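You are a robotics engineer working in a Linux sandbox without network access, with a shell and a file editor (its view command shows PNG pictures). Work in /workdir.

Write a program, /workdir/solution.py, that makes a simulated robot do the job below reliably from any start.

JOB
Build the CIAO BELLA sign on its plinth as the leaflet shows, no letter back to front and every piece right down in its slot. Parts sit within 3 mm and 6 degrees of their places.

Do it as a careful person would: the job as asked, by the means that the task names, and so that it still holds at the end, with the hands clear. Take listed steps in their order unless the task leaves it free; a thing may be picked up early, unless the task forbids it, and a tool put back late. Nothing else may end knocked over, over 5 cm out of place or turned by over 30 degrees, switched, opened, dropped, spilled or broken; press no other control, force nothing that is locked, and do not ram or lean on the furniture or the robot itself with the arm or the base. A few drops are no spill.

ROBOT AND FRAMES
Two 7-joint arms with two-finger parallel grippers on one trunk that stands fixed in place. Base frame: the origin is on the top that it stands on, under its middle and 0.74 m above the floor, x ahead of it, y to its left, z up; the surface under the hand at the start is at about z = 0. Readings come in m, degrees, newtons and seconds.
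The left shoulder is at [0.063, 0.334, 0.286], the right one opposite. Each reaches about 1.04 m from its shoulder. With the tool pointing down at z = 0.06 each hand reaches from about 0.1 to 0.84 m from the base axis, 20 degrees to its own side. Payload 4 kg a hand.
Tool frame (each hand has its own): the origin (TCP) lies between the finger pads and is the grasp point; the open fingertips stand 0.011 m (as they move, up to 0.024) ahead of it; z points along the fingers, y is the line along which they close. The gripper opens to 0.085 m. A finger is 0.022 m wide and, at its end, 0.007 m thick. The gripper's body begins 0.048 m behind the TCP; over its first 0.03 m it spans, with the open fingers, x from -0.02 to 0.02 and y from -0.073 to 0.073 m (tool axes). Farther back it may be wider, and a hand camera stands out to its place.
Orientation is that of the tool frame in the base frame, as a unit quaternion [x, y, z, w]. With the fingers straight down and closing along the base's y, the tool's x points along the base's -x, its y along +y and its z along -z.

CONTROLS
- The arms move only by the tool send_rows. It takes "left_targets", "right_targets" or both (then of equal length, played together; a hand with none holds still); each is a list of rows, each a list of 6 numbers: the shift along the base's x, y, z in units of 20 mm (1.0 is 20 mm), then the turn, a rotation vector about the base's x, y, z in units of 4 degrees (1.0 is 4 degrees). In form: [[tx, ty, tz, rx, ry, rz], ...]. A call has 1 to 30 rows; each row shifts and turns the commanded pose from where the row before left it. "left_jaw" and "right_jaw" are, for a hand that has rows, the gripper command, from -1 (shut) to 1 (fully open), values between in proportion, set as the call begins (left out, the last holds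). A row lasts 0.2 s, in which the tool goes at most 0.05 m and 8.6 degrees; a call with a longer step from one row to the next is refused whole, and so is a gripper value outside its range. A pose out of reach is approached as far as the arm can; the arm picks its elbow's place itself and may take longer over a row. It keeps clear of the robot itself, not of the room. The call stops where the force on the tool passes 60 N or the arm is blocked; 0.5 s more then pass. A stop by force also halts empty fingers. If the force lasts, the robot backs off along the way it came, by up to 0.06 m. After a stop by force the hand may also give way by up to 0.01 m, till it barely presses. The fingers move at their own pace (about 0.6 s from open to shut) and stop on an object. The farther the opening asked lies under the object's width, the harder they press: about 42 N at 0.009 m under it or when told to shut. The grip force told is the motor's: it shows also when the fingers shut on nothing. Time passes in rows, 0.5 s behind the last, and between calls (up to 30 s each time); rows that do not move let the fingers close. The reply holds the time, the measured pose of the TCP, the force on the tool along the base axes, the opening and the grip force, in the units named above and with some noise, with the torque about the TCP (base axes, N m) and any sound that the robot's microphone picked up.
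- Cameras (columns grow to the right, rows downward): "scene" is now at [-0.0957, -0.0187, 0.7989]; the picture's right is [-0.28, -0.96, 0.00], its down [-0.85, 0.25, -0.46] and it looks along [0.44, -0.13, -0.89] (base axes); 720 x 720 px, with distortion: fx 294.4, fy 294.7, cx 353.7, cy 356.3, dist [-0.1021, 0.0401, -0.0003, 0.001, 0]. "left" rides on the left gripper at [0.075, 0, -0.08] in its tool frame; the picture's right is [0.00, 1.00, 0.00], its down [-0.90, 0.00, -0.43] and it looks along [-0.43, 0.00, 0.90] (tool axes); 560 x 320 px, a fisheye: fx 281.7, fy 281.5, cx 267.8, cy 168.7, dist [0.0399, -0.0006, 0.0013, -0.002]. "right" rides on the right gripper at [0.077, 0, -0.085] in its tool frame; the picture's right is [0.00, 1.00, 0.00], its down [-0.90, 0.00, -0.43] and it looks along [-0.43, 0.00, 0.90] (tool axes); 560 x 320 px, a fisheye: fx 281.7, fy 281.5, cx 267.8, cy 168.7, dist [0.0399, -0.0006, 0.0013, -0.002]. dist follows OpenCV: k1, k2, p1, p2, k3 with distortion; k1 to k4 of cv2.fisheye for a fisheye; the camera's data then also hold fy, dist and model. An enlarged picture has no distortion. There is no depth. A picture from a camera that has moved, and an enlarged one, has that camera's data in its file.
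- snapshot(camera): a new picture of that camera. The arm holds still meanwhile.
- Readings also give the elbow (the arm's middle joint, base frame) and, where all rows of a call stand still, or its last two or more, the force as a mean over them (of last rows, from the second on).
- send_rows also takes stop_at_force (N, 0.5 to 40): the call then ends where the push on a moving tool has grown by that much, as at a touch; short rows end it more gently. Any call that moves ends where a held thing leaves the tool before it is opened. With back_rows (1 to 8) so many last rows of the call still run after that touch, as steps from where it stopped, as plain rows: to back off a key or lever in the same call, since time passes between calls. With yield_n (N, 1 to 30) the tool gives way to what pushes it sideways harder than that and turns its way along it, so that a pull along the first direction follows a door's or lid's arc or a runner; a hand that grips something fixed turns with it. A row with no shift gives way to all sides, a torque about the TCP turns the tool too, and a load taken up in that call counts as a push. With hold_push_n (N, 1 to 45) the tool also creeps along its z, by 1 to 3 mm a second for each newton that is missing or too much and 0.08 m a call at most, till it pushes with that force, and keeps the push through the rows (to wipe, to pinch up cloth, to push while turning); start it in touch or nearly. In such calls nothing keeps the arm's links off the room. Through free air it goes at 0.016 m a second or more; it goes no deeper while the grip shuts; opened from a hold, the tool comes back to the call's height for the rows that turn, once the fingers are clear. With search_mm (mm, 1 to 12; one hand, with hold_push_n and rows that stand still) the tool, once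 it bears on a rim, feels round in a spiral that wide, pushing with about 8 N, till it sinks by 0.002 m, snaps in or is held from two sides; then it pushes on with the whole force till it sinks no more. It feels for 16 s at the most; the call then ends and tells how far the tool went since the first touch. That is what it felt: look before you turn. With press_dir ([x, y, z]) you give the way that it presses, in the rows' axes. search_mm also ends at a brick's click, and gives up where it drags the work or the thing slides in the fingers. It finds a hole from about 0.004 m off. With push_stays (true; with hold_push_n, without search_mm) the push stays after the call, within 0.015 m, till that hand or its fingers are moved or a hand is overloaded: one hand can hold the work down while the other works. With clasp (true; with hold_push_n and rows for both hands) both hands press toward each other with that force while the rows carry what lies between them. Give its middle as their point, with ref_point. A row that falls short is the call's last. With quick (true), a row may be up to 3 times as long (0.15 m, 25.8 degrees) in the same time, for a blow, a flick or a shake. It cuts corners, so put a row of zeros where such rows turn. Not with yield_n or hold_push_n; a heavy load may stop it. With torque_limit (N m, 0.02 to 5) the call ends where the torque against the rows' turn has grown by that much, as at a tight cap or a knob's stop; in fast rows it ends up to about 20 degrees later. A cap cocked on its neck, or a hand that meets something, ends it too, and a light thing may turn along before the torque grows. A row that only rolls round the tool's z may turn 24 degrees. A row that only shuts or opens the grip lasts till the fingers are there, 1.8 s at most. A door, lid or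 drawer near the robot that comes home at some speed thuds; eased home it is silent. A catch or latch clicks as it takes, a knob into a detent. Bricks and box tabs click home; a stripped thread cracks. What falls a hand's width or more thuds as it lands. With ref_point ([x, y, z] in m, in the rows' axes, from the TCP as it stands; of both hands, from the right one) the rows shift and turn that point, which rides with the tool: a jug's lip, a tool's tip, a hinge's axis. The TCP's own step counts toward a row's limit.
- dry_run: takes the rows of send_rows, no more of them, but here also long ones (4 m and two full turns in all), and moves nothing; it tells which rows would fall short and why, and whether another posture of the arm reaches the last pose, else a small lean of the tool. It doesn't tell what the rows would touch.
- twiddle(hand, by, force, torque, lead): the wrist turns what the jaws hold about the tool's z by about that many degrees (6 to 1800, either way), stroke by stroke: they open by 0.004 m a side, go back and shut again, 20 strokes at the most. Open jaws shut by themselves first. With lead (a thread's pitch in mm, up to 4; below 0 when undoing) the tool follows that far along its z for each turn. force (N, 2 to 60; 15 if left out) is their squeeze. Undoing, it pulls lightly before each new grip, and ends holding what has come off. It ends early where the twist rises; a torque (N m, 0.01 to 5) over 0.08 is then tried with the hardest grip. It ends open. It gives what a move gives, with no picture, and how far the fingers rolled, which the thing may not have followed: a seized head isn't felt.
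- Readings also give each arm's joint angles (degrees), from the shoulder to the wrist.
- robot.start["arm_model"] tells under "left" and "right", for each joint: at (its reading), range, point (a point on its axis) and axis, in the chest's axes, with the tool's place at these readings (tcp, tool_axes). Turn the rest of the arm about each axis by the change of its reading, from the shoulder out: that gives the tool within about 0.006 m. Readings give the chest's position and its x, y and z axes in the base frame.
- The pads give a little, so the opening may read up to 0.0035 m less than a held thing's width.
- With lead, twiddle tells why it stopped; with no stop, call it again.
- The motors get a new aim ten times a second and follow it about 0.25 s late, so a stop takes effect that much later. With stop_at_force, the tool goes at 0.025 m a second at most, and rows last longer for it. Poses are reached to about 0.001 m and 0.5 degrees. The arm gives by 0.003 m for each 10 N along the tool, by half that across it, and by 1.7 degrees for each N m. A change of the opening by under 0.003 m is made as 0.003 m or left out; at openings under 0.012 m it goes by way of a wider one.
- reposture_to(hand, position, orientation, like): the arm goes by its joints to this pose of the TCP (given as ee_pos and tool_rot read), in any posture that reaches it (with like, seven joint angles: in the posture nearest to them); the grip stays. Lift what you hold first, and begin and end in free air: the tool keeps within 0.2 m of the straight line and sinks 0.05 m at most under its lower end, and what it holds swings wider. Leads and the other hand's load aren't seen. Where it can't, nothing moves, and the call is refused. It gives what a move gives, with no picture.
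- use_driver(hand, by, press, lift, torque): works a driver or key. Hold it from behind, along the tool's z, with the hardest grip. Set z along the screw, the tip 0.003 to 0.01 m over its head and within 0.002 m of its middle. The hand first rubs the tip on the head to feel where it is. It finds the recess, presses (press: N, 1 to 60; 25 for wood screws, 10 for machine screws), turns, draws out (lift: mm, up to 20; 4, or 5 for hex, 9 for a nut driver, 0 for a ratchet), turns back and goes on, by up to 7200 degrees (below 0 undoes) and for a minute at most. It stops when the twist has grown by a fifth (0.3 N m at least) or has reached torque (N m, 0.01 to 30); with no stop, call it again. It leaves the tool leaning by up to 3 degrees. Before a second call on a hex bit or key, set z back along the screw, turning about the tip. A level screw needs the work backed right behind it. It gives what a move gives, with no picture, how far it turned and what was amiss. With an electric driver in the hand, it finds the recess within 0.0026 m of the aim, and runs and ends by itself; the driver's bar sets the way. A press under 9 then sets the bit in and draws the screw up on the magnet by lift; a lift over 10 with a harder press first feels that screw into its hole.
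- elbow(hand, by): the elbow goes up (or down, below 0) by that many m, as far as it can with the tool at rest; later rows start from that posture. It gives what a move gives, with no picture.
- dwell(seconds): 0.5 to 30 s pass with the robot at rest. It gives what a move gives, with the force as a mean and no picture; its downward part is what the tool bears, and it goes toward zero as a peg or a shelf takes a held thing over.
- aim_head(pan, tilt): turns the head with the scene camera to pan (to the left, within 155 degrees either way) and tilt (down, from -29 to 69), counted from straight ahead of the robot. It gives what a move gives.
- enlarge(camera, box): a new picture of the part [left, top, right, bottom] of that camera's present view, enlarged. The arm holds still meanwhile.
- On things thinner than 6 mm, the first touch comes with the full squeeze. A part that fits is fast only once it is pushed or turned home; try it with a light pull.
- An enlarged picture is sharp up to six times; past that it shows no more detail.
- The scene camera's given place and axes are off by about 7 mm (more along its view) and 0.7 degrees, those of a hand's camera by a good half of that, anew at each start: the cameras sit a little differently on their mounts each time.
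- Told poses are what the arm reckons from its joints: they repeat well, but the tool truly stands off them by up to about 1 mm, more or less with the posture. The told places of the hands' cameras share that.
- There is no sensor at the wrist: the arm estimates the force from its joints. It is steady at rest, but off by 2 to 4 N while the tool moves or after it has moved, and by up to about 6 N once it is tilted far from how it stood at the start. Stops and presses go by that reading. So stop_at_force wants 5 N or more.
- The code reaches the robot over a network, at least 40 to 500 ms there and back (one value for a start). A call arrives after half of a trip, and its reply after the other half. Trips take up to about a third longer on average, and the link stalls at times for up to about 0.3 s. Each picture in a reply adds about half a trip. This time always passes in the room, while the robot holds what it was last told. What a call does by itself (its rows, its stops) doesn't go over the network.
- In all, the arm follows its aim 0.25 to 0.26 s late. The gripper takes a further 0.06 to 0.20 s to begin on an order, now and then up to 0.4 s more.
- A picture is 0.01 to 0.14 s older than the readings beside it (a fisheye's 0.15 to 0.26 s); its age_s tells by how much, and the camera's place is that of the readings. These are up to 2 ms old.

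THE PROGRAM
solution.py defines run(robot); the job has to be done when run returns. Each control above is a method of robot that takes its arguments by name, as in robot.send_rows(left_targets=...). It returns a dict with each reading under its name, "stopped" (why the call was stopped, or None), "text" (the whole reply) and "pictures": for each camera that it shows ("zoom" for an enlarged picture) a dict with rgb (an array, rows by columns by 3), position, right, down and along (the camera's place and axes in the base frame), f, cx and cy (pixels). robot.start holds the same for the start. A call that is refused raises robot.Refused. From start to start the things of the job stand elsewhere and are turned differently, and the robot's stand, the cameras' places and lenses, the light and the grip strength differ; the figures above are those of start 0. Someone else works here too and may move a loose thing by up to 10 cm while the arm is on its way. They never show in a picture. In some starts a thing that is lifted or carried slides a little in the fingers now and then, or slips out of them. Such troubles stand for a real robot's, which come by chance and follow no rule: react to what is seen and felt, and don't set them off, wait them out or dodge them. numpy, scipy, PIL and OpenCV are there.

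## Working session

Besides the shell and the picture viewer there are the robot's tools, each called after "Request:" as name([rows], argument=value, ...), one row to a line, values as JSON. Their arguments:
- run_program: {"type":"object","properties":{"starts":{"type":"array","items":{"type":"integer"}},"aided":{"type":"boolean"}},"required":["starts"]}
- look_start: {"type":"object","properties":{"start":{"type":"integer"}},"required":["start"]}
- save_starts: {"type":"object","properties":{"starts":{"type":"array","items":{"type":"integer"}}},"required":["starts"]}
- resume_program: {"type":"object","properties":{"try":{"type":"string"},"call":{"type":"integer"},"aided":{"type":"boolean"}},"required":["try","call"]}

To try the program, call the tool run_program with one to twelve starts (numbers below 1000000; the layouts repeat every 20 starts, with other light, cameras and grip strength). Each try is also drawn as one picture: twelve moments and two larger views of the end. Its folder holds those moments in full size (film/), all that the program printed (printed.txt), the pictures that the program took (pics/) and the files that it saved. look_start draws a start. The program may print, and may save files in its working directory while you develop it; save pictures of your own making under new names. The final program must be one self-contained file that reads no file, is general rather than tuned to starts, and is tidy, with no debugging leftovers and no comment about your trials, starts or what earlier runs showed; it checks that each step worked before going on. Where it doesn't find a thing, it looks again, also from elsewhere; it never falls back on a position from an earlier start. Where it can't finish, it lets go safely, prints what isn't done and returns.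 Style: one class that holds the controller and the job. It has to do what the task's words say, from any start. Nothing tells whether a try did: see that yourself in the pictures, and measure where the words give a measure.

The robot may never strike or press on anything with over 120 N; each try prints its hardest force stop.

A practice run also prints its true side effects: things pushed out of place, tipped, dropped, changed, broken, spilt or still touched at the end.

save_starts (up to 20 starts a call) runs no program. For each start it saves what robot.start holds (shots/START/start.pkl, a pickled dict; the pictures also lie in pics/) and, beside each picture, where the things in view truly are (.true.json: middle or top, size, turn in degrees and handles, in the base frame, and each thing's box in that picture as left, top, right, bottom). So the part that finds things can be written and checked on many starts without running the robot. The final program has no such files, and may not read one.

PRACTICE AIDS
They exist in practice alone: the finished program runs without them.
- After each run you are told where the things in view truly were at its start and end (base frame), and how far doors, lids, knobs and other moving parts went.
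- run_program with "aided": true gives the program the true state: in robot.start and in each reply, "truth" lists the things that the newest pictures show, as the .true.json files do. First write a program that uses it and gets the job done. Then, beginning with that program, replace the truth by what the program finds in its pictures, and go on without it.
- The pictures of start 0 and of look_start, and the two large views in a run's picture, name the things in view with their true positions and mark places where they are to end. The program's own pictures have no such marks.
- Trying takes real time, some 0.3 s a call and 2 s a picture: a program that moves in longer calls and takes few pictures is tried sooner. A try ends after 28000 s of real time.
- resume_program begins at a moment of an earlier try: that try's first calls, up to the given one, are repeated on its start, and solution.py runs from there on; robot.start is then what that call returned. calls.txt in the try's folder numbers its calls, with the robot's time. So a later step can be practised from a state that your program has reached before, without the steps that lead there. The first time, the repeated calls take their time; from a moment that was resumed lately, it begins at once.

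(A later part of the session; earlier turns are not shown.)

Request:
run_program(starts=[65,66,67,69,70,71,73,74,75,77,78,79], aided=true)

```text
start 65: the program ran to its end; ended at 851 s after 410 calls; force stops 0; side effects: none; picture: runs/025_start65/film.png
truly, at the start (base frame, m): pink b letter middle [0.3, -0.294, 0.046], turned -103.0 degrees; pink e letter middle [0.297, 0.306, 0.046], turned 73.0 degrees; pink l letter middle [0.389, -0.246, 0.046], turned -103.0 degrees; pink l letter middle [0.389, 0.349, 0.046], turned 73.0 degrees; pink a letter middle [0.357, -0.378, 0.046], turned -103.0 degrees; wooden lemon middle [0.114, -0.178, 0.036], turned -140.0 degrees; blue c letter middle [0.369, 0.284, 0.046], turned 73.0 degrees; blue i letter middle [0.316, -0.228, 0.046], turned -103.0 degrees; blue a letter middle [0.338, 0.436, 0.046], turned -107.0 degrees; blue o letter middle [0.318, 0.371, 0.046], turned -107.0 degrees; wooden lemon middle [0.204, 0.336, 0.036], turned 141.0 degrees; stepped sign plinth middle [0.308, 0.04, 0.046], turned -90.0 degrees; slotted letter holder middle [0.354, 0.36, 0.011], turned -107.0 degrees; leaflet middle [0.609, -0.045, 0.133], turned -98.0 degrees; slotted letter holder middle [0.337, -0.303, 0.011], turned -103.0 degrees
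truly, at the end (base frame, m): pink b letter middle [0.275, 0.156, 0.05], turned -90.0 degrees; pink e letter middle [0.275, 0.098, 0.05], turned -90.0 degrees; pink l letter middle [0.275, -0.018, 0.05], turned -89.0 degrees; pink l letter middle [0.275, 0.04, 0.05], turned -90.0 degrees; pink a letter middle [0.275, -0.076, 0.05], turned -90.0 degrees; wooden lemon middle [0.337, 0.185, 0.112], turned 90.0 degrees; blue c letter middle [0.337, 0.127, 0.116], turned -90.0 degrees; blue i letter middle [0.337, 0.069, 0.116], turned -90.0 degrees; blue a letter middle [0.337, 0.011, 0.116], turned -90.0 degrees; blue o letter middle [0.337, -0.047, 0.116], turned -90.0 degrees; wooden lemon middle [0.337, -0.105, 0.112], turned 90.0 degrees; square green bottle middle [0.264, -0.835, 0.05], turned -70.0 degrees; square yellow bottle middle [0.369, -0.835, 0.05], turned -82.0 degrees; square blue bottle middle [0.264, -0.925, 0.05], turned -102.0 degrees
Setback: the yellow lemon slipped out of the fingers.
The sign is built.
real 1843 s, cpu 195 s

start 66: the program ran to its end; ended at 1554 s after 740 calls; force stops 0; side effects: none; picture: runs/025_start66/film.png
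truly, at the start (base frame, m): pink b letter middle [0.26, -0.571, 0.046], turned -74.0 degrees; pink e letter middle [0.275, 0.091, 0.046], turned 75.0 degrees; pink l letter middle [0.314, -0.485, 0.046], turned -74.0 degrees; pink l letter middle [0.365, 0.137, 0.046], turned 75.0 degrees; pink a letter middle [0.351, -0.616, 0.046], turned -74.0 degrees; wooden lemon middle [0.083, -0.421, 0.036], turned -169.0 degrees; blue c letter middle [0.347, 0.071, 0.046], turned 75.0 degrees; blue i letter middle [0.242, -0.505, 0.046], turned -74.0 degrees; blue a letter middle [0.31, 0.222, 0.046], turned -105.0 degrees; blue o letter middle [0.293, 0.156, 0.046], turned -105.0 degrees; wooden lemon middle [0.068, 0.175, 0.036], turned -20.0 degrees; leaflet middle [0.571, -0.157, 0.133], turned -85.0 degrees; slotted letter holder middle [0.297, -0.561, 0.011], turned -74.0 degrees; slotted letter holder middle [0.329, 0.147, 0.011], turned -105.0 degrees; stepped sign plinth middle [0.258, -0.21, 0.046], turned -90.0 degrees
truly, at the end (base frame, m): pink b letter middle [0.225, -0.094, 0.05], turned -90.0 degrees; pink e letter middle [0.225, -0.152, 0.05], turned -90.0 degrees; pink l letter middle [0.225, -0.21, 0.05], turned -91.0 degrees; pink l letter middle [0.225, -0.268, 0.05], turned -90.0 degrees; pink a letter middle [0.225, -0.326, 0.05], turned -90.0 degrees; wooden lemon middle [0.287, -0.355, 0.112], turned 90.0 degrees; blue c letter middle [0.287, -0.123, 0.116], turned -90.0 degrees; blue i letter middle [0.287, -0.181, 0.116], turned 90.0 degrees; blue a letter middle [0.287, -0.239, 0.116], turned -90.0 degrees; blue o letter middle [0.287, -0.297, 0.116], turned -90.0 degrees; wooden lemon middle [0.287, -0.065, 0.112], turned -91.0 degrees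; slotted letter holder middle [0.296, -0.561, 0.011], turned -74.0 degrees
Setback: the pink B slipped out of the fingers.
Setback: the pink L slipped out of the fingers.
Setback: the blue I slipped out of the fingers.
Setback: the yellow lemon slipped out of the fingers.
Setback: the yellow lemon slipped out of the fingers.
The sign is built.
real 3039 s, cpu 420 s

start 67: the program ran to its end; ended at 868 s after 449 calls; force stops 0; side effects: none; picture: runs/025_start67/film.png
truly, at the start (base frame, m): pink b letter middle [0.225, -0.421, 0.046], turned -87.0 degrees; pink e letter middle [0.191, 0.248, 0.046], turned 89.0 degrees; pink l letter middle [0.297, -0.349, 0.046], turned -87.0 degrees; pink l letter middle [0.267, 0.315, 0.046], turned 89.0 degrees; pink a letter middle [0.304, -0.485, 0.046], turned -87.0 degrees; wooden lemon middle [0.41, -0.095, 0.036], turned -176.0 degrees; blue c letter middle [0.266, 0.247, 0.046], turned 89.0 degrees; blue i letter middle [0.222, -0.353, 0.046], turned -87.0 degrees; blue a letter middle [0.193, 0.384, 0.046], turned -91.0 degrees; blue o letter middle [0.192, 0.316, 0.046], turned -91.0 degrees; wooden lemon middle [0.393, 0.312, 0.036], turned 70.0 degrees; leaflet middle [0.58, -0.159, 0.133], turned -88.0 degrees; stepped sign plinth middle [0.258, -0.06, 0.046], turned -90.0 degrees; slotted letter holder middle [0.263, -0.419, 0.011], turned -87.0 degrees; slotted letter holder middle [0.23, 0.316, 0.011], turned -91.0 degrees
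truly, at the end (base frame, m): pink b letter middle [0.225, 0.056, 0.05], turned -90.0 degrees; pink e letter middle [0.225, -0.002, 0.05], turned -90.0 degrees; pink l letter middle [0.225, -0.118, 0.05], turned -90.0 degrees; pink l letter middle [0.225, -0.06, 0.05], turned -90.0 degrees; pink a letter middle [0.225, -0.176, 0.05], turned -90.0 degrees; wooden lemon middle [0.287, 0.085, 0.112], turned 90.0 degrees; blue c letter middle [0.287, 0.027, 0.116], turned -90.0 degrees; blue i letter middle [0.287, -0.031, 0.116], turned -90.0 degrees; blue a letter middle [0.287, -0.089, 0.116], turned -90.0 degrees; blue o letter middle [0.287, -0.147, 0.116], turned -90.0 degrees; wooden lemon middle [0.287, -0.205, 0.112], turned -90.0 degrees; slotted letter holder middle [0.263, -0.419, 0.011], turned -87.0 degrees; square green bottle middle [0.214, -0.935, 0.05], turned -70.0 degrees
Setback: the pink B slipped out of the fingers.
Setback: the pink E slipped out of the fingers.
Setback: the pink A slipped out of the fingers.
Setback: the blue C slipped out of the fingers.
The sign is built.
real 1872 s, cpu 219 s

start 69: the program ran to its end; ended at 2300 s after 1038 calls; force stops 0; side effects: none; picture: runs/025_start69/film.png
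truly, at the start (base frame, m): pink b letter middle [0.315, -0.385, 0.046], turned -86.0 degrees; pink e letter middle [0.304, 0.219, 0.046], turned 88.0 degrees; pink l letter middle [0.385, -0.312, 0.046], turned -86.0 degrees; pink l letter middle [0.382, 0.284, 0.046], turned 88.0 degrees; pink a letter middle [0.394, -0.447, 0.046], turned -86.0 degrees; wooden lemon middle [0.517, -0.519, 0.036], turned -147.0 degrees; blue c letter middle [0.379, 0.216, 0.046], turned 88.0 degrees; blue i letter middle [0.31, -0.317, 0.046], turned -86.0 degrees; blue a letter middle [0.309, 0.355, 0.046], turned -92.0 degrees; blue o letter middle [0.307, 0.287, 0.046], turned -92.0 degrees; wooden lemon middle [0.114, 0.142, 0.036], turned -32.0 degrees; slotted letter holder middle [0.352, -0.382, 0.011], turned -86.0 degrees; stepped sign plinth middle [0.308, -0.06, 0.046], turned -90.0 degrees; leaflet middle [0.574, -0.027, 0.133], turned -97.0 degrees; slotted letter holder middle [0.344, 0.285, 0.011], turned -92.0 degrees
truly, at the end (base frame, m): pink b letter middle [0.275, 0.056, 0.05], turned -89.0 degrees; pink e letter middle [0.275, -0.002, 0.05], turned -90.0 degrees; pink l letter middle [0.275, -0.118, 0.05], turned -90.0 degrees; pink l letter middle [0.285, -0.059, 0.064], turned -83.0 degrees; pink a letter middle [0.275, -0.176, 0.05], turned -90.0 degrees; wooden lemon middle [0.517, -0.519, 0.036], turned -147.0 degrees; blue c letter middle [0.337, 0.027, 0.116], turned -90.0 degrees; blue i letter middle [0.337, -0.031, 0.116], turned -90.0 degrees; blue a letter middle [0.337, -0.089, 0.116], turned -90.0 degrees; blue o letter middle [0.375, 0.012, 0.024], turned 90.0 degrees; wooden lemon middle [0.114, 0.142, 0.036], turned -32.0 degrees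; slotted letter holder middle [0.352, -0.382, 0.011], turned -86.0 degrees
Setback: the pink L slipped out of the fingers.
Setback: the pink L slipped out of the fingers.
Setback: the pink A slipped out of the fingers.
Setback: the pink A is not where it was.
Setback: the blue C slipped out of the fingers.
Setback: the blue O slipped out of the fingers.
Setback: the blue O is not to be found.
Setback: the blue O is not to be found.
Setback: the blue O is not to be found.
Setback: the blue O is not to be found.
entation=Rotation.from_matrix(pose[:3, :3]).as_quat().tolist())
  File "solution.py", line 2073, in call
    if _S.b and _S.b.state['clock'] > _S.limit: raise _Abort('time limit of the harness')
                                                ^^^^^^^^^^^^^^^^^^^^^^^^^^^^^^^^^^^^^^^^^
<run_path>._Abort: time limit of the harness

real 4211 s, cpu 779 s

start 70: the program ran to its end; ended at 752 s after 362 calls; force stops 0; side effects: none; picture: runs/025_start70/film.png
truly, at the start (base frame, m): pink b letter middle [0.373, -0.484, 0.046], turned -85.0 degrees; pink e letter middle [0.22, 0.215, 0.046], turned 61.0 degrees; pink l letter middle [0.442, -0.41, 0.046], turned -85.0 degrees; pink l letter middle [0.319, 0.238, 0.046], turned 61.0 degrees; pink a letter middle [0.453, -0.545, 0.046], turned -85.0 degrees; wooden lemon middle [0.237, -0.47, 0.036], turned -15.0 degrees; blue c letter middle [0.286, 0.179, 0.046], turned 61.0 degrees; blue i letter middle [0.367, -0.416, 0.046], turned -85.0 degrees; blue a letter middle [0.286, 0.334, 0.046], turned -119.0 degrees; blue o letter middle [0.253, 0.274, 0.046], turned -119.0 degrees; wooden lemon middle [0.412, 0.0, 0.036], turned 166.0 degrees; slotted letter holder middle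 [0.41, -0.481, 0.011], turned -85.0 degrees; leaflet middle [0.583, -0.069, 0.133], turned -93.0 degrees; stepped sign plinth middle [0.308, -0.11, 0.046], turned -90.0 degrees
truly, at the end (base frame, m): pink b letter middle [0.275, 0.006, 0.05], turned -90.0 degrees; pink e letter middle [0.275, -0.052, 0.05], turned -90.0 degrees; pink l letter middle [0.275, -0.11, 0.05], turned -90.0 degrees; pink l letter middle [0.275, -0.168, 0.05], turned -90.0 degrees; pink a letter middle [0.275, -0.226, 0.05], turned -90.0 degrees; wooden lemon middle [0.337, -0.255, 0.112], turned 90.0 degrees; blue c letter middle [0.337, -0.023, 0.116], turned -90.0 degrees; blue i letter middle [0.337, -0.081, 0.116], turned -90.0 degrees; blue a letter middle [0.337, -0.139, 0.116], turned -90.0 degrees; blue o letter middle [0.337, -0.197, 0.116], turned -91.0 degrees; wooden lemon middle [0.337, 0.035, 0.112], turned -89.0 degrees; slotted letter holder middle [0.409, -0.481, 0.011], turned -85.0 degrees
Setback: the pink E slipped out of the fingers.
Setback: the blue I slipped out of the fingers.
Setback: the yellow lemon slipped out of the fingers.
The sign is built.
real 1587 s, cpu 209 s

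start 71: the program ran to its end; ended at 1918 s after 695 calls; force stops 0; side effects: none; picture: runs/025_start71/film.png
truly, at the start (base frame, m): pink b letter middle [0.301, -0.293, 0.046], turned -88.0 degrees; pink e letter middle [0.209, 0.309, 0.046], turned 113.0 degrees; pink l letter middle [0.374, -0.223, 0.046], turned -88.0 degrees; pink l letter middle [0.252, 0.401, 0.046], turned 113.0 degrees; pink a letter middle [0.377, -0.359, 0.046], turned -88.0 degrees; wooden lemon middle [0.443, -0.074, 0.036], turned -26.0 degrees; blue c letter middle [0.278, 0.338, 0.046], turned 113.0 degrees; blue i letter middle [0.299, -0.225, 0.046], turned -88.0 degrees; blue a letter middle [0.156, 0.434, 0.046], turned -67.0 degrees; blue o letter middle [0.183, 0.372, 0.046], turned -67.0 degrees; wooden lemon middle [0.171, 0.101, 0.036], turned -168.0 degrees; stepped sign plinth middle [0.308, 0.04, 0.046], turned -90.0 degrees; leaflet middle [0.617, -0.015, 0.133], turned -89.0 degrees; slotted letter holder middle [0.338, -0.292, 0.011], turned -88.0 degrees; slotted letter holder middle [0.217, 0.386, 0.011], turned -67.0 degrees
truly, at the end (base frame, m): pink b letter middle [0.275, 0.156, 0.05], turned -89.0 degrees; pink e letter middle [0.275, 0.098, 0.05], turned -89.0 degrees; pink l letter middle [0.275, 0.04, 0.05], turned -90.0 degrees; pink l letter middle [0.275, -0.018, 0.05], turned -90.0 degrees; pink a letter middle [0.275, -0.076, 0.05], turned -90.0 degrees; wooden lemon middle [0.337, 0.185, 0.112], turned 90.0 degrees; blue c letter middle [0.337, 0.127, 0.116], turned -90.0 degrees; blue i letter middle [0.337, 0.069, 0.116], turned -90.0 degrees; blue a letter middle [0.337, 0.011, 0.116], turned -90.0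 degrees; blue o letter middle [0.337, -0.047, 0.116], turned -91.0 degrees; wooden lemon middle [0.337, -0.105, 0.112], turned 90.0 degrees; square green bottle middle [0.264, -0.835, 0.05], turned -70.0 degrees; slotted letter holder middle [0.214, 0.386, 0.011], turned -68.0 degrees; square yellow bottle middle [0.369, -0.835, 0.05], turned -82.0 degrees; square blue bottle middle [0.264, -0.925, 0.05], turned -102.0 degrees
Setback: the pink L slipped out of the fingers.
Setback: the pink L slipped out of the fingers.
Setback: the yellow lemon slipped out of the fingers.
The sign is built.
real 3726 s, cpu 731 s

start 73: the program ran to its end; ended at 958 s after 453 calls; force stops 0; side effects: none; picture: runs/025_start73/film.png
truly, at the start (base frame, m): pink b letter middle [0.227, -0.258, 0.046], turned -83.0 degrees; pink e letter middle [0.243, 0.397, 0.046], turned 86.0 degrees; pink l letter middle [0.293, -0.181, 0.046], turned -83.0 degrees; pink l letter middle [0.323, 0.459, 0.046], turned 86.0 degrees; pink a letter middle [0.31, -0.316, 0.046], turned -83.0 degrees; wooden lemon middle [0.161, -0.008, 0.036], turned -117.0 degrees; blue c letter middle [0.318, 0.392, 0.046], turned 86.0 degrees; blue i letter middle [0.218, -0.191, 0.046], turned -83.0 degrees; blue a letter middle [0.253, 0.533, 0.046], turned -94.0 degrees; blue o letter middle [0.248, 0.465, 0.046], turned -94.0 degrees; wooden lemon middle [0.416, 0.521, 0.036], turned 169.0 degrees; leaflet middle [0.536, -0.039, 0.133], turned -81.0 degrees; stepped sign plinth middle [0.308, 0.09, 0.046], turned -90.0 degrees; slotted letter holder middle [0.286, 0.462, 0.011], turned -94.0 degrees
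truly, at the end (base frame, m): pink b letter middle [0.275, 0.206, 0.05], turned -89.0 degrees; pink e letter middle [0.275, 0.148, 0.05], turned -90.0 degrees; pink l letter middle [0.275, 0.09, 0.05], turned -90.0 degrees; pink l letter middle [0.275, 0.032, 0.05], turned -90.0 degrees; pink a letter middle [0.275, -0.026, 0.05], turned -90.0 degrees; wooden lemon middle [0.337, -0.055, 0.112], turned 90.0 degrees; blue c letter middle [0.337, 0.177, 0.116], turned -91.0 degrees; blue i letter middle [0.337, 0.119, 0.116], turned -90.0 degrees; blue a letter middle [0.337, 0.061, 0.116], turned -90.0 degrees; blue o letter middle [0.337, 0.003, 0.116], turned -90.0 degrees; wooden lemon middle [0.337, 0.235, 0.112], turned -90.0 degrees; square green bottle middle [0.264, -0.785, 0.05], turned -70.0 degrees; slotted letter holder middle [0.286, 0.462, 0.011], turned -94.0 degrees; square yellow bottle middle [0.369, -0.785, 0.05], turned -82.0 degrees; square blue bottle middle [0.264, -0.875, 0.05], turned -102.0 degrees; square pink bottle middle [0.369, -0.875, 0.05], turned -87.0 degrees
Setback: the pink B slipped out of the fingers.
Setback: the pink E slipped out of the fingers.
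Setback: the pink A slipped out of the fingers.
Setback: the blue C slipped out of the fingers.
The sign is built.
real 1948 s, cpu 222 s

start 74: the program ran to its end; ended at 1967 s after 810 calls; force stops 0; side effects: none; picture: runs/025_start74/film.png
truly, at the start (base frame, m): pink b letter middle [0.22, -0.431, 0.046], turned -85.0 degrees; pink e letter middle [0.159, 0.198, 0.046], turned 83.0 degrees; pink l letter middle [0.289, -0.357, 0.046], turned -85.0 degrees; pink l letter middle [0.242, 0.256, 0.046], turned 83.0 degrees; pink a letter middle [0.301, -0.493, 0.046], turned -85.0 degrees; wooden lemon middle [0.145, -0.456, 0.036], turned 46.0 degrees; blue c letter middle [0.234, 0.189, 0.046], turned 83.0 degrees; blue i letter middle [0.214, -0.364, 0.046], turned -85.0 degrees; blue a letter middle [0.176, 0.333, 0.046], turned -97.0 degrees; blue o letter middle [0.168, 0.265, 0.046], turned -97.0 degrees; wooden lemon middle [0.387, 0.143, 0.036], turned 77.0 degrees; leaflet middle [0.552, -0.07, 0.133], turned -97.0 degrees; slotted letter holder middle [0.257, -0.428, 0.011], turned -85.0 degrees; stepped sign plinth middle [0.258, -0.11, 0.046], turned -90.0 degrees
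truly, at the end (base frame, m): pink b letter middle [0.225, 0.006, 0.05], turned -90.0 degrees; pink e letter middle [0.225, -0.052, 0.05], turned -89.0 degrees; pink l letter middle [0.225, -0.11, 0.05], turned -90.0 degrees; pink l letter middle [0.237, -0.04, 0.064], turned -89.0 degrees; pink a letter middle [0.225, -0.226, 0.05], turned -90.0 degrees; wooden lemon middle [0.287, -0.255, 0.112], turned -89.0 degrees; blue c letter middle [0.287, -0.023, 0.116], turned -90.0 degrees; blue i letter middle [0.287, -0.081, 0.116], turned -90.0 degrees; blue a letter middle [0.287, -0.139, 0.116], turned -90.0 degrees; blue o letter middle [0.287, -0.197, 0.116], turned -90.0 degrees; wooden lemon middle [0.287, 0.035, 0.112], turned -90.0 degrees; slotted letter holder middle [0.257, -0.428, 0.011], turned -85.0 degrees
Setback: the pink E slipped out of the fingers.
Setback: the pink L slipped out of the fingers.
Setback: the pink L is not to be found.
Setback: the pink L is not to be found.
Setback: the pink L is not where it was.
Setback: no hand can get at the pink L.
Setback: no hand can get at the pink L.
Setback: no hand can get at the pink L.
Setback: no hand can get at the pink L.
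Setback: the blue C slipped out of the fingers.
Not done: the pink L in slot 4 of the low step.
real 3817 s, cpu 730 s

start 75: the program ran to its end; ended at 2301 s after 1043 calls; force stops 0; side effects: none; picture: runs/025_start75/film.png
truly, at the start (base frame, m): pink b letter middle [0.235, -0.326, 0.046], turned -98.0 degrees; pink e letter middle [0.203, 0.348, 0.046], turned 83.0 degrees; pink l letter middle [0.319, -0.27, 0.046], turned -98.0 degrees; pink l letter middle [0.285, 0.407, 0.046], turned 83.0 degrees; pink a letter middle [0.3, -0.404, 0.046], turned -98.0 degrees; wooden lemon middle [0.438, -0.273, 0.036], turned -23.0 degrees; blue c letter middle [0.277, 0.339, 0.046], turned 83.0 degrees; blue i letter middle [0.245, -0.259, 0.046], turned -98.0 degrees; blue a letter middle [0.219, 0.483, 0.046], turned -97.0 degrees; blue o letter middle [0.211, 0.416, 0.046], turned -97.0 degrees; wooden lemon middle [0.434, 0.405, 0.036], turned -42.0 degrees; stepped sign plinth middle [0.308, 0.04, 0.046], turned -90.0 degrees; leaflet middle [0.574, 0.105, 0.133], turned -82.0 degrees; slotted letter holder middle [0.248, 0.411, 0.011], turned -97.0 degrees; slotted letter holder middle [0.273, -0.332, 0.011], turned -98.0 degrees
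truly, at the end (base frame, m): pink b letter middle [0.275, 0.156, 0.05], turned -90.0 degrees; pink e letter middle [0.46, -0.179, 0.04], turned 180.0 degrees; pink l letter middle [0.419, 0.019, 0.04], turned -30.0 degrees; pink l letter middle [0.275, 0.04, 0.05], turned -90.0 degrees; pink a letter middle [0.3, -0.404, 0.046], turned -98.0 degrees; wooden lemon middle [0.438, -0.273, 0.036], turned -23.0 degrees; blue c letter middle [0.623, 0.383, 0.04], turned 30.0 degrees; blue i letter middle [0.245, -0.259, 0.046], turned -98.0 degrees; blue a letter middle [0.219, 0.483, 0.046], turned -97.0 degrees; blue o letter middle [0.42, 0.541, 0.04], turned -30.0 degrees; wooden lemon middle [0.434, 0.405, 0.036], turned -42.0 degrees; square green bottle middle [0.264, -0.835, 0.05], turned -70.0 degrees; slotted letter holder middle [0.248, 0.411, 0.011], turned -97.0 degrees; square yellow bottle middle [0.369, -0.835, 0.05], turned -82.0 degrees; square blue bottle middle [0.264, -0.925, 0.05], turned -102.0 degrees
Setback: the pink E slipped out of the fingers.
Setback: the pink E is not where it was.
Setback: the pink E slipped out of the fingers.
Setback: the pink L slipped out of the fingers.
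Setback: the pink L is not to be found.
Setback: the pink L is not to be found.
Setback: the pink L is not to be found.
Setback: the pink L is not to be found.
Setback: the pink L is not to be found.
Setback: the pink L is not to be found.
entation=Rotation.from_matrix(pose[:3, :3]).as_quat().tolist())
  File "solution.py", line 2073, in call
    if _S.b and _S.b.state['clock'] > _S.limit: raise _Abort('time limit of the harness')
                                                ^^^^^^^^^^^^^^^^^^^^^^^^^^^^^^^^^^^^^^^^^
<run_path>._Abort: time limit of the harness

real 3905 s, cpu 644 s

start 77: the program ran to its end; ended at 1519 s after 639 calls; force stops 0; side effects: none; picture: runs/025_start77/film.png
truly, at the start (base frame, m): pink b letter middle [0.231, -0.329, 0.046], turned -98.0 degrees; pink e letter middle [0.229, 0.314, 0.046], turned 74.0 degrees; pink l letter middle [0.315, -0.272, 0.046], turned -98.0 degrees; pink l letter middle [0.32, 0.358, 0.046], turned 74.0 degrees; pink a letter middle [0.296, -0.407, 0.046], turned -98.0 degrees; wooden lemon middle [0.062, -0.147, 0.036], turned -26.0 degrees; blue c letter middle [0.301, 0.293, 0.046], turned 74.0 degrees; blue i letter middle [0.241, -0.261, 0.046], turned -98.0 degrees; blue a letter middle [0.266, 0.444, 0.046], turned -106.0 degrees; blue o letter middle [0.247, 0.379, 0.046], turned -106.0 degrees; wooden lemon middle [0.397, 0.067, 0.036], turned 91.0 degrees; leaflet middle [0.561, 0.075, 0.133], turned -96.0 degrees; stepped sign plinth middle [0.258, -0.01, 0.046], turned -90.0 degrees; slotted letter holder middle [0.268, -0.334, 0.011], turned -98.0 degrees
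truly, at the end (base frame, m): pink b letter middle [0.225, 0.106, 0.05], turned -90.0 degrees; pink e letter middle [0.225, 0.048, 0.05], turned -90.0 degrees; pink l letter middle [0.225, -0.01, 0.05], turned -90.0 degrees; pink l letter middle [0.225, -0.068, 0.05], turned -89.0 degrees; pink a letter middle [0.225, -0.126, 0.05], turned -90.0 degrees; wooden lemon middle [0.287, -0.155, 0.112], turned 90.0 degrees; blue c letter middle [0.287, 0.077, 0.116], turned -90.0 degrees; blue i letter middle [0.287, 0.019, 0.116], turned -90.0 degrees; blue a letter middle [0.287, -0.039, 0.116], turned -90.0 degrees; blue o letter middle [0.352, 0.062, 0.009], turned 6.0 degrees; wooden lemon middle [0.287, 0.135, 0.112], turned -90.0 degrees; square green bottle middle [0.214, -0.885, 0.05], turned -70.0 degrees; slotted letter holder middle [0.283, 0.369, 0.011], turned -106.0 degrees; square yellow bottle middle [0.319, -0.885, 0.05], turned -82.0 degrees; slotted letter holder middle [0.268, -0.334, 0.011], turned -98.0 degrees
Setback: the pink L slipped out of the fingers.
Setback: the pink A slipped out of the fingers.
Setback: the blue C slipped out of the fingers.
Setback: the blue C is not where it was.
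Setback: the blue O slipped out of the fingers.
Setback: the blue O is not where it was.
Setback: the blue O is not where it was.
Setback: the blue O is not where it was.
Setback: the blue O is not where it was.
Setback: the blue O is not where it was.
Not done: the blue O in slot 5 of the high step.
real 3054 s, cpu 539 s

start 78: the program ran to its end; ended at 2302 s after 874 calls; force stops 0; side effects: none; picture: runs/025_start78/film.png
truly, at the start (base frame, m): pink b letter middle [0.217, -0.302, 0.046], turned -84.0 degrees; pink e letter middle [0.32, 0.295, 0.046], turned 79.0 degrees; pink l letter middle [0.285, -0.227, 0.046], turned -84.0 degrees; pink l letter middle [0.406, 0.348, 0.046], turned 79.0 degrees; pink a letter middle [0.298, -0.362, 0.046], turned -84.0 degrees; wooden lemon middle [0.428, -0.344, 0.036], turned 62.0 degrees; blue c letter middle [0.394, 0.281, 0.046], turned 79.0 degrees; blue i letter middle [0.21, -0.234, 0.046], turned -84.0 degrees; blue a letter middle [0.345, 0.429, 0.046], turned -101.0 degrees; blue o letter middle [0.333, 0.362, 0.046], turned -101.0 degrees; wooden lemon middle [0.17, 0.368, 0.036], turned -163.0 degrees; stepped sign plinth middle [0.308, 0.04, 0.046], turned -90.0 degrees; slotted letter holder middle [0.37, 0.355, 0.011], turned -101.0 degrees; leaflet middle [0.632, -0.031, 0.133], turned -89.0 degrees; slotted letter holder middle [0.254, -0.298, 0.011], turned -84.0 degrees
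truly, at the end (base frame, m): pink b letter middle [0.275, 0.156, 0.05], turned -90.0 degrees; pink e letter middle [0.275, 0.098, 0.05], turned -90.0 degrees; pink l letter middle [0.286, -0.228, 0.046], turned -84.0 degrees; pink l letter middle [0.284, 0.004, 0.035], turned -173.0 degrees; pink a letter middle [0.275, -0.076, 0.05], turned -90.0 degrees; wooden lemon middle [0.428, -0.344, 0.036], turned 62.0 degrees; blue c letter middle [0.337, 0.127, 0.116], turned -90.0 degrees; blue i letter middle [0.337, 0.069, 0.116], turned -90.0 degrees; blue a letter middle [0.337, 0.011, 0.116], turned -90.0 degrees; blue o letter middle [0.333, 0.362, 0.046], turned -101.0 degrees; wooden lemon middle [0.17, 0.368, 0.036], turned -163.0 degrees; square green bottle middle [0.264, -0.835, 0.05], turned -70.0 degrees; square yellow bottle middle [0.369, -0.835, 0.05], turned -82.0 degrees; square blue bottle middle [0.264, -0.925, 0.05], turned -102.0 degrees
Setback: the pink B slipped out of the fingers.
Setback: the pink B slipped out of the fingers.
Setback: the pink B slipped out of the fingers.
Setback: the pink B slipped out of the fingers.
Setback: the pink L slipped out of the fingers.
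Setback: the pink A slipped out of the fingers.
entation=Rotation.from_matrix(pose[:3, :3]).as_quat().tolist())
  File "solution.py", line 2073, in call
    if _S.b and _S.b.state['clock'] > _S.limit: raise _Abort('time limit of the harness')
                                                ^^^^^^^^^^^^^^^^^^^^^^^^^^^^^^^^^^^^^^^^^
<run_path>._Abort: time limit of the harness

real 4083 s, cpu 781 s

start 79: the program ran to its end; ended at 1186 s after 584 calls; force stops 0; side effects: none; picture: runs/025_start79/film.png
truly, at the start (base frame, m): pink b letter middle [0.289, -0.391, 0.046], turned -105.0 degrees; pink e letter middle [0.341, 0.224, 0.046], turned 72.0 degrees; pink l letter middle [0.379, -0.346, 0.046], turned -105.0 degrees; pink l letter middle [0.433, 0.266, 0.046], turned 72.0 degrees; pink a letter middle [0.343, -0.477, 0.046], turned -105.0 degrees; wooden lemon middle [0.183, -0.383, 0.036], turned 54.0 degrees; blue c letter middle [0.412, 0.202, 0.046], turned 72.0 degrees; blue i letter middle [0.307, -0.326, 0.046], turned -105.0 degrees; blue a letter middle [0.382, 0.354, 0.046], turned -108.0 degrees; blue o letter middle [0.361, 0.289, 0.046], turned -108.0 degrees; wooden lemon middle [0.216, 0.265, 0.036], turned -17.0 degrees; leaflet middle [0.563, -0.138, 0.133], turned -81.0 degrees; stepped sign plinth middle [0.308, -0.06, 0.046], turned -90.0 degrees; slotted letter holder middle [0.325, -0.401, 0.011], turned -105.0 degrees; slotted letter holder middle [0.397, 0.278, 0.011], turned -108.0 degrees
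truly, at the end (base frame, m): pink b letter middle [0.275, 0.056, 0.05], turned -90.0 degrees; pink e letter middle [0.275, -0.002, 0.05], turned -90.0 degrees; pink l letter middle [0.275, -0.118, 0.05], turned -90.0 degrees; pink l letter middle [0.275, -0.06, 0.05], turned -90.0 degrees; pink a letter middle [0.275, -0.176, 0.05], turned 90.0 degrees; wooden lemon middle [0.337, -0.205, 0.112], turned -90.0 degrees; blue c letter middle [0.337, 0.027, 0.116], turned -90.0 degrees; blue i letter middle [0.337, -0.031, 0.116], turned -90.0 degrees; blue a letter middle [0.337, -0.089, 0.116], turned -90.0 degrees; blue o letter middle [0.337, -0.147, 0.116], turned -90.0 degrees; wooden lemon middle [0.337, 0.085, 0.112], turned 90.0 degrees; slotted letter holder middle [0.325, -0.402, 0.011], turned -105.0 degrees
Setback: the pink E slipped out of the fingers.
Setback: the pink L slipped out of the fingers.
Setback: the pink A slipped out of the fingers.
Setback: the pink A slipped out of the fingers.
The sign is built.
real 2493 s, cpu 343 s
```

```bash
cd /workdir && grep -l BUG runs/025_*/log.txt; grep -n "DROP\|TRUTH\|Setback" runs/025_start{69,74,75,77,78}/log.txt | cut -c1-230
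```

```text
runs/025_start69/log.txt:52:[120 226s] DROP pink L (283.6 -77.9 153.0 h-89.5 l0.4)
runs/025_start69/log.txt:54:[122 229s] Setback: the pink L slipped out of the fingers.
runs/025_start69/log.txt:57:[130 239s] TRUTH pink l letter [0.282, -0.052, 0.066] -90.0
runs/025_start69/log.txt:96:[181 385s] TRUTH pink l letter [0.382, 0.285, 0.046] 88.0
runs/025_start69/log.txt:108:[196 420s] TRUTH pink l letter [0.381, 0.285, 0.046] 88.0
runs/025_start69/log.txt:120:[211 455s] TRUTH pink l letter [0.381, 0.285, 0.046] 88.0
runs/025_start69/log.txt:133:[227 493s] TRUTH pink l letter [0.381, 0.285, 0.046] 88.0
runs/025_start69/log.txt:145:[242 526s] TRUTH pink l letter [0.381, 0.285, 0.046] 88.0
runs/025_start69/log.txt:158:[258 562s] TRUTH pink l letter [0.381, 0.285, 0.046] 88.0
runs/025_start69/log.txt:170:[273 598s] TRUTH pink l letter [0.381, 0.285, 0.046] 88.0
runs/025_start69/log.txt:183:[289 634s] TRUTH pink l letter [0.381, 0.285, 0.046] 88.0
runs/025_start69/log.txt:195:[304 669s] TRUTH pink l letter [0.381, 0.285, 0.046] 88.0
runs/025_start69/log.txt:207:[319 703s] TRUTH pink l letter [0.381, 0.286, 0.046] 88.0
runs/025_start69/log.txt:220:[335 740s] TRUTH pink l letter [0.381, 0.286, 0.046] 88.0
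runs/025_start69/log.txt:227:[346 765s] DROP pink L (285.1 -60.8 152.7 h-117.0 l0.1)
runs/025_start69/log.txt:229:[348 768s] Setback: the pink L slipped out of the fingers.
runs/025_start69/log.txt:232:[354 777s] TRUTH pink l letter [0.218, -0.086, 0.023] -68.0
runs/025_start69/log.txt:283:[449 1000s] DROP pink A (357.8 -362.7 153.8 h92.4 l0.2)
runs/025_start69/log.txt:285:[451 1002s] Setback: the pink A slipped out of the fingers.
runs/025_start69/log.txt:288:[457 1008s] TRUTH pink a letter [0.357, -0.362, 0.062] -91.0
runs/025_start69/log.txt:296:[464 1018s] Setback: the pink A is not where it was.
runs/025_start69/log.txt:299:[472 1029s] TRUTH
runs/025_start69/log.txt:316:[512 1096s] DROP blue C (336.1 27.9 138.1 h-90.0 l0.3)
runs/025_start69/log.txt:318:[514 1098s] Setback: the blue C slipped out of the fingers.
runs/025_start69/log.txt:321:[520 1106s] TRUTH blue c letter [0.337, 0.014, 0.124] -90.0
runs/025_start69/log.txt:373:[621 1320s] Setback: the blue O slipped out of the fingers.
runs/025_start69/log.txt:376:[627 1328s] TRUTH blue o letter [0.375, 0.012, 0.024] 90.0
runs/025_start69/log.txt:490:[752 1678s] Setback: the blue O is not to be found.
runs/025_start69/log.txt:576:[828 1839s] Setback: the blue O is not to be found.
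runs/025_start69/log.txt:666:[907 2001s] Setback: the blue O is not to be found.
runs/025_start69/log.txt:752:[982 2163s] Setback: the blue O is not to be found.
runs/025_start74/log.txt:55:[121 243s] DROP pink E (380.4 269.7 87.6 h60.0 l0.2)
runs/025_start74/log.txt:57:[123 246s] Setback: the pink E slipped out of the fingers.
runs/025_start74/log.txt:60:[131 262s] TRUTH pink e letter [0.314, 0.152, 0.023] -119.0
runs/025_start74/log.txt:101:[218 438s] DROP pink L (248.5 -54.8 130.9 h-63.9 l0.3)
runs/025_start74/log.txt:103:[220 440s] Setback: the pink L slipped out of the fingers.
runs/025_start74/log.txt:105:[225 444s] TRUTH pink l letter [0.236, -0.04, 0.064] -89.0
runs/025_start74/log.txt:284:[420 1023s] Setback: the pink L is not to be found.
runs/025_start74/log.txt:366:[489 1208s] Setback: the pink L is not to be found.
runs/025_start74/log.txt:419:[533 1373s] Setback: the pink L is not where it was.
runs/025_start74/log.txt:422:[541 1406s] TRUTH
runs/025_start74/log.txt:425:[541 1406s] Setback: no hand can get at the pink L.
runs/025_start74/log.txt:429:[543 1406s] Setback: no hand can get at the pink L.
runs/025_start74/log.txt:433:[545 1406s] Setback: no hand can get at the pink L.
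runs/025_start74/log.txt:437:[547 1406s] Setback: no hand can get at the pink L.
runs/025_start74/log.txt:457:[590 1521s] DROP blue C (286.7 -22.8 155.0 h-90.3 l0.1)
runs/025_start74/log.txt:459:[592 1524s] Setback: the blue C slipped out of the fingers.
runs/025_start74/log.txt:462:[598 1533s] TRUTH blue c letter [0.287, -0.035, 0.124] -90.0
runs/025_start75/log.txt:57:[114 237s] DROP pink E (252.5 337.1 126.5 h145.7 l5.5)
runs/025_start75/log.txt:59:[116 240s] Setback: the pink E slipped out of the fingers.
runs/025_start75/log.txt:62:[124 249s] TRUTH pink e letter [0.286, 0.371, 0.041] -146.0
runs/025_start75/log.txt:152:[225 576s] Setback: the pink E is not where it was.
runs/025_start75/log.txt:155:[233 609s] TRUTH
runs/025_start75/log.txt:215:[348 844s] Setback: the pink E slipped out of the fingers.
runs/025_start75/log.txt:217:[353 848s] TRUTH pink e letter [0.408, -0.005, 0.009] -26.0
runs/025_start75/log.txt:253:[425 1018s] DROP pink L (275.3 40.7 71.4 h-90.1 l0.2)
runs/025_start75/log.txt:255:[427 1021s] Setback: the pink L slipped out of the fingers.
runs/025_start75/log.txt:258:[435 1033s] TRUTH pink l letter [0.275, 0.029, 0.059] -90.0
runs/025_start75/log.txt:367:[673 1535s] Setback: the pink L is not to be found.
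runs/025_start75/log.txt:396:[739 1667s] Setback: the pink L is not to be found.
runs/025_start75/log.txt:423:[802 1797s] Setback: the pink L is not to be found.
runs/025_start75/log.txt:450:[865 1928s] Setback: the pink L is not to be found.
runs/025_start75/log.txt:479:[928 2062s] Setback: the pink L is not to be found.
runs/025_start75/log.txt:506:[990 2189s] Setback: the pink L is not to be found.
runs/025_start77/log.txt:67:[128 259s] DROP pink L (223.3 -10.2 72.2 h-90.3 l0.1)
runs/025_start77/log.txt:69:[130 262s] Setback: the pink L slipped out of the fingers.
runs/025_start77/log.txt:72:[138 276s] TRUTH pink l letter [0.225, -0.01, 0.05] -90.0
runs/025_start77/log.txt:93:[182 380s] DROP pink A (224.8 -125.4 122.1 h89.5 l0.1)
runs/025_start77/log.txt:95:[184 383s] Setback: the pink A slipped out of the fingers.
runs/025_start77/log.txt:98:[192 395s] TRUTH pink a letter [0.225, -0.126, 0.05] -90.0
runs/025_start77/log.txt:104:[203 418s] DROP blue C (302.2 217.7 142.5 h18.1 l0.3)
runs/025_start77/log.txt:106:[205 421s] Setback: the blue C slipped out of the fingers.
runs/025_start77/log.txt:108:[210 425s] TRUTH blue c letter [0.23, 0.244, 0.009] 50.0
runs/025_start77/log.txt:123:[218 460s] Setback: the blue C is not where it was.
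runs/025_start77/log.txt:126:[226 491s] TRUTH
runs/025_start77/log.txt:185:[364 790s] DROP blue O (329.4 -8.8 201.4 h86.9 l0.7)
runs/025_start77/log.txt:187:[366 793s] Setback: the blue O slipped out of the fingers.
runs/025_start77/log.txt:190:[372 800s] TRUTH blue o letter [0.33, 0.054, 0.024] 90.0
runs/025_start77/log.txt:270:[456 1055s] TRUTH blue o letter [0.352, 0.062, 0.009] 6.0
runs/025_start77/log.txt:329:[516 1210s] Setback: the blue O is not where it was.
runs/025_start77/log.txt:332:[524 1232s] TRUTH
runs/025_start77/log.txt:349:[536 1268s] Setback: the blue O is not where it was.
runs/025_start77/log.txt:352:[544 1291s] TRUTH
runs/025_start77/log.txt:363:[550 1308s] Setback: the blue O is not where it was.
runs/025_start77/log.txt:366:[558 1332s] TRUTH
runs/025_start77/log.txt:377:[564 1347s] Setback: the blue O is not where it was.
runs/025_start77/log.txt:380:[572 1370s] TRUTH
runs/025_start77/log.txt:391:[578 1386s] Setback: the blue O is not where it was.
runs/025_start77/log.txt:394:[586 1410s] TRUTH
runs/025_start78/log.txt:29:[68 144s] DROP pink B (245.6 -71.4 119.4 h-87.7 l1.0)
runs/025_start78/log.txt:31:[70 148s] Setback: the pink B slipped out of the fingers.
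runs/025_start78/log.txt:34:[78 158s] TRUTH pink b letter [0.214, 0.003, 0.009] -178.0
runs/025_start78/log.txt:53:[113 231s] Setback: the pink B slipped out of the fingers.
runs/025_start78/log.txt:55:[120 239s] TRUTH pink b letter [0.408, 0.024, 0.034] 0.0
runs/025_start78/log.txt:74:[140 325s] Setback: the pink B slipped out of the fingers.
runs/025_start78/log.txt:77:[148 337s] TRUTH pink b letter [0.416, 0.024, 0.023] 179.0
runs/025_start78/log.txt:91:[166 377s] Setback: the pink B slipped out of the fingers.
runs/025_start78/log.txt:94:[174 387s] TRUTH pink b letter [0.405, 0.027, 0.009] -102.0
runs/025_start78/log.txt:152:[303 678s] DROP pink L (276.3 39.9 105.7 h-89.8 l0.2)
runs/025_start78/log.txt:154:[305 680s] Setback: the pink L slipped out of the fingers.
runs/025_start78/log.txt:157:[313 690s] TRUTH pink l letter [0.284, 0.004, 0.035] -173.0
runs/025_start78/log.txt:173:[330 746s] TRUTH pink l letter [0.284, -0.226, 0.046] -83.0
runs/025_start78/log.txt:187:[347 801s] TRUTH pink l letter [0.284, -0.228, 0.046] -84.0
runs/025_start78/log.txt:201:[364 854s] TRUTH pink l letter [0.284, -0.226, 0.046] -84.0
runs/025_start78/log.txt:215:[381 908s] TRUTH pink l letter [0.284, -0.228, 0.046] -84.0
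runs/025_start78/log.txt:229:[398 962s] TRUTH pink l letter [0.285, -0.228, 0.046] -84.0
runs/025_start78/log.txt:243:[415 1016s] TRUTH pink l letter [0.284, -0.228, 0.046] -84.0
runs/025_start78/log.txt:257:[432 1072s] TRUTH pink l letter [0.285, -0.227, 0.046] -83.0
runs/025_start78/log.txt:271:[449 1125s] TRUTH pink l letter [0.285, -0.228, 0.046] -84.0
runs/025_start78/log.txt:285:[466 1179s] TRUTH pink l letter [0.284, -0.226, 0.046] -84.0
runs/025_start78/log.txt:299:[483 1234s] TRUTH pink l letter [0.285, -0.228, 0.046] -85.0
runs/025_start78/log.txt:313:[500 1285s] TRUTH pink l letter [0.285, -0.228, 0.046] -85.0
runs/025_start78/log.txt:327:[517 1339s] TRUTH pink l letter [0.285, -0.228, 0.046] -85.0
runs/025_start78/log.txt:341:[534 1393s] TRUTH pink l letter [0.285, -0.227, 0.046] -83.0
runs/025_start78/log.txt:355:[551 1448s] TRUTH pink l letter [0.285, -0.228, 0.046] -84.0
runs/025_start78/log.txt:369:[568 1502s] TRUTH pink l letter [0.286, -0.228, 0.046] -84.0
runs/025_start78/log.txt:383:[585 1554s] TRUTH pink l letter [0.286, -0.228, 0.046] -84.0
runs/025_start78/log.txt:397:[602 1607s] TRUTH pink l letter [0.286, -0.228, 0.046] -84.0
runs/025_start78/log.txt:411:[619 1659s] TRUTH pink l letter [0.285, -0.228, 0.046] -83.0
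runs/025_start78/log.txt:425:[636 1713s] TRUTH pink l letter [0.286, -0.228, 0.046] -83.0
runs/025_start78/log.txt:439:[653 1767s] TRUTH pink l letter [0.286, -0.228, 0.046] -83.0
runs/025_start78/log.txt:453:[670 1818s] TRUTH pink l letter [0.285, -0.228, 0.046] -84.0
runs/025_start78/log.txt:467:[687 1872s] TRUTH pink l letter [0.285, -0.227, 0.046] -83.0
runs/025_start78/log.txt:481:[704 1925s] TRUTH pink l letter [0.286, -0.228, 0.046] -84.0
runs/025_start78/log.txt:495:[721 1978s] TRUTH pink l letter [0.286, -0.228, 0.046] -85.0
runs/025_start78/log.txt:509:[738 2032s] TRUTH pink l letter [0.286, -0.228, 0.046] -85.0
runs/025_start78/log.txt:523:[755 2087s] TRUTH pink l letter [0.286, -0.228, 0.046] -84.0
runs/025_start78/log.txt:529:[764 2106s] DROP pink A (298.3 -362.8 52.0 h94.9 l0.3)
runs/025_start78/log.txt:531:[766 2109s] Setback: the pink A slipped out of the fingers.
runs/025_start78/log.txt:533:[773 2115s] TRUTH pink a letter [0.299, -0.363, 0.046] -84.0
```

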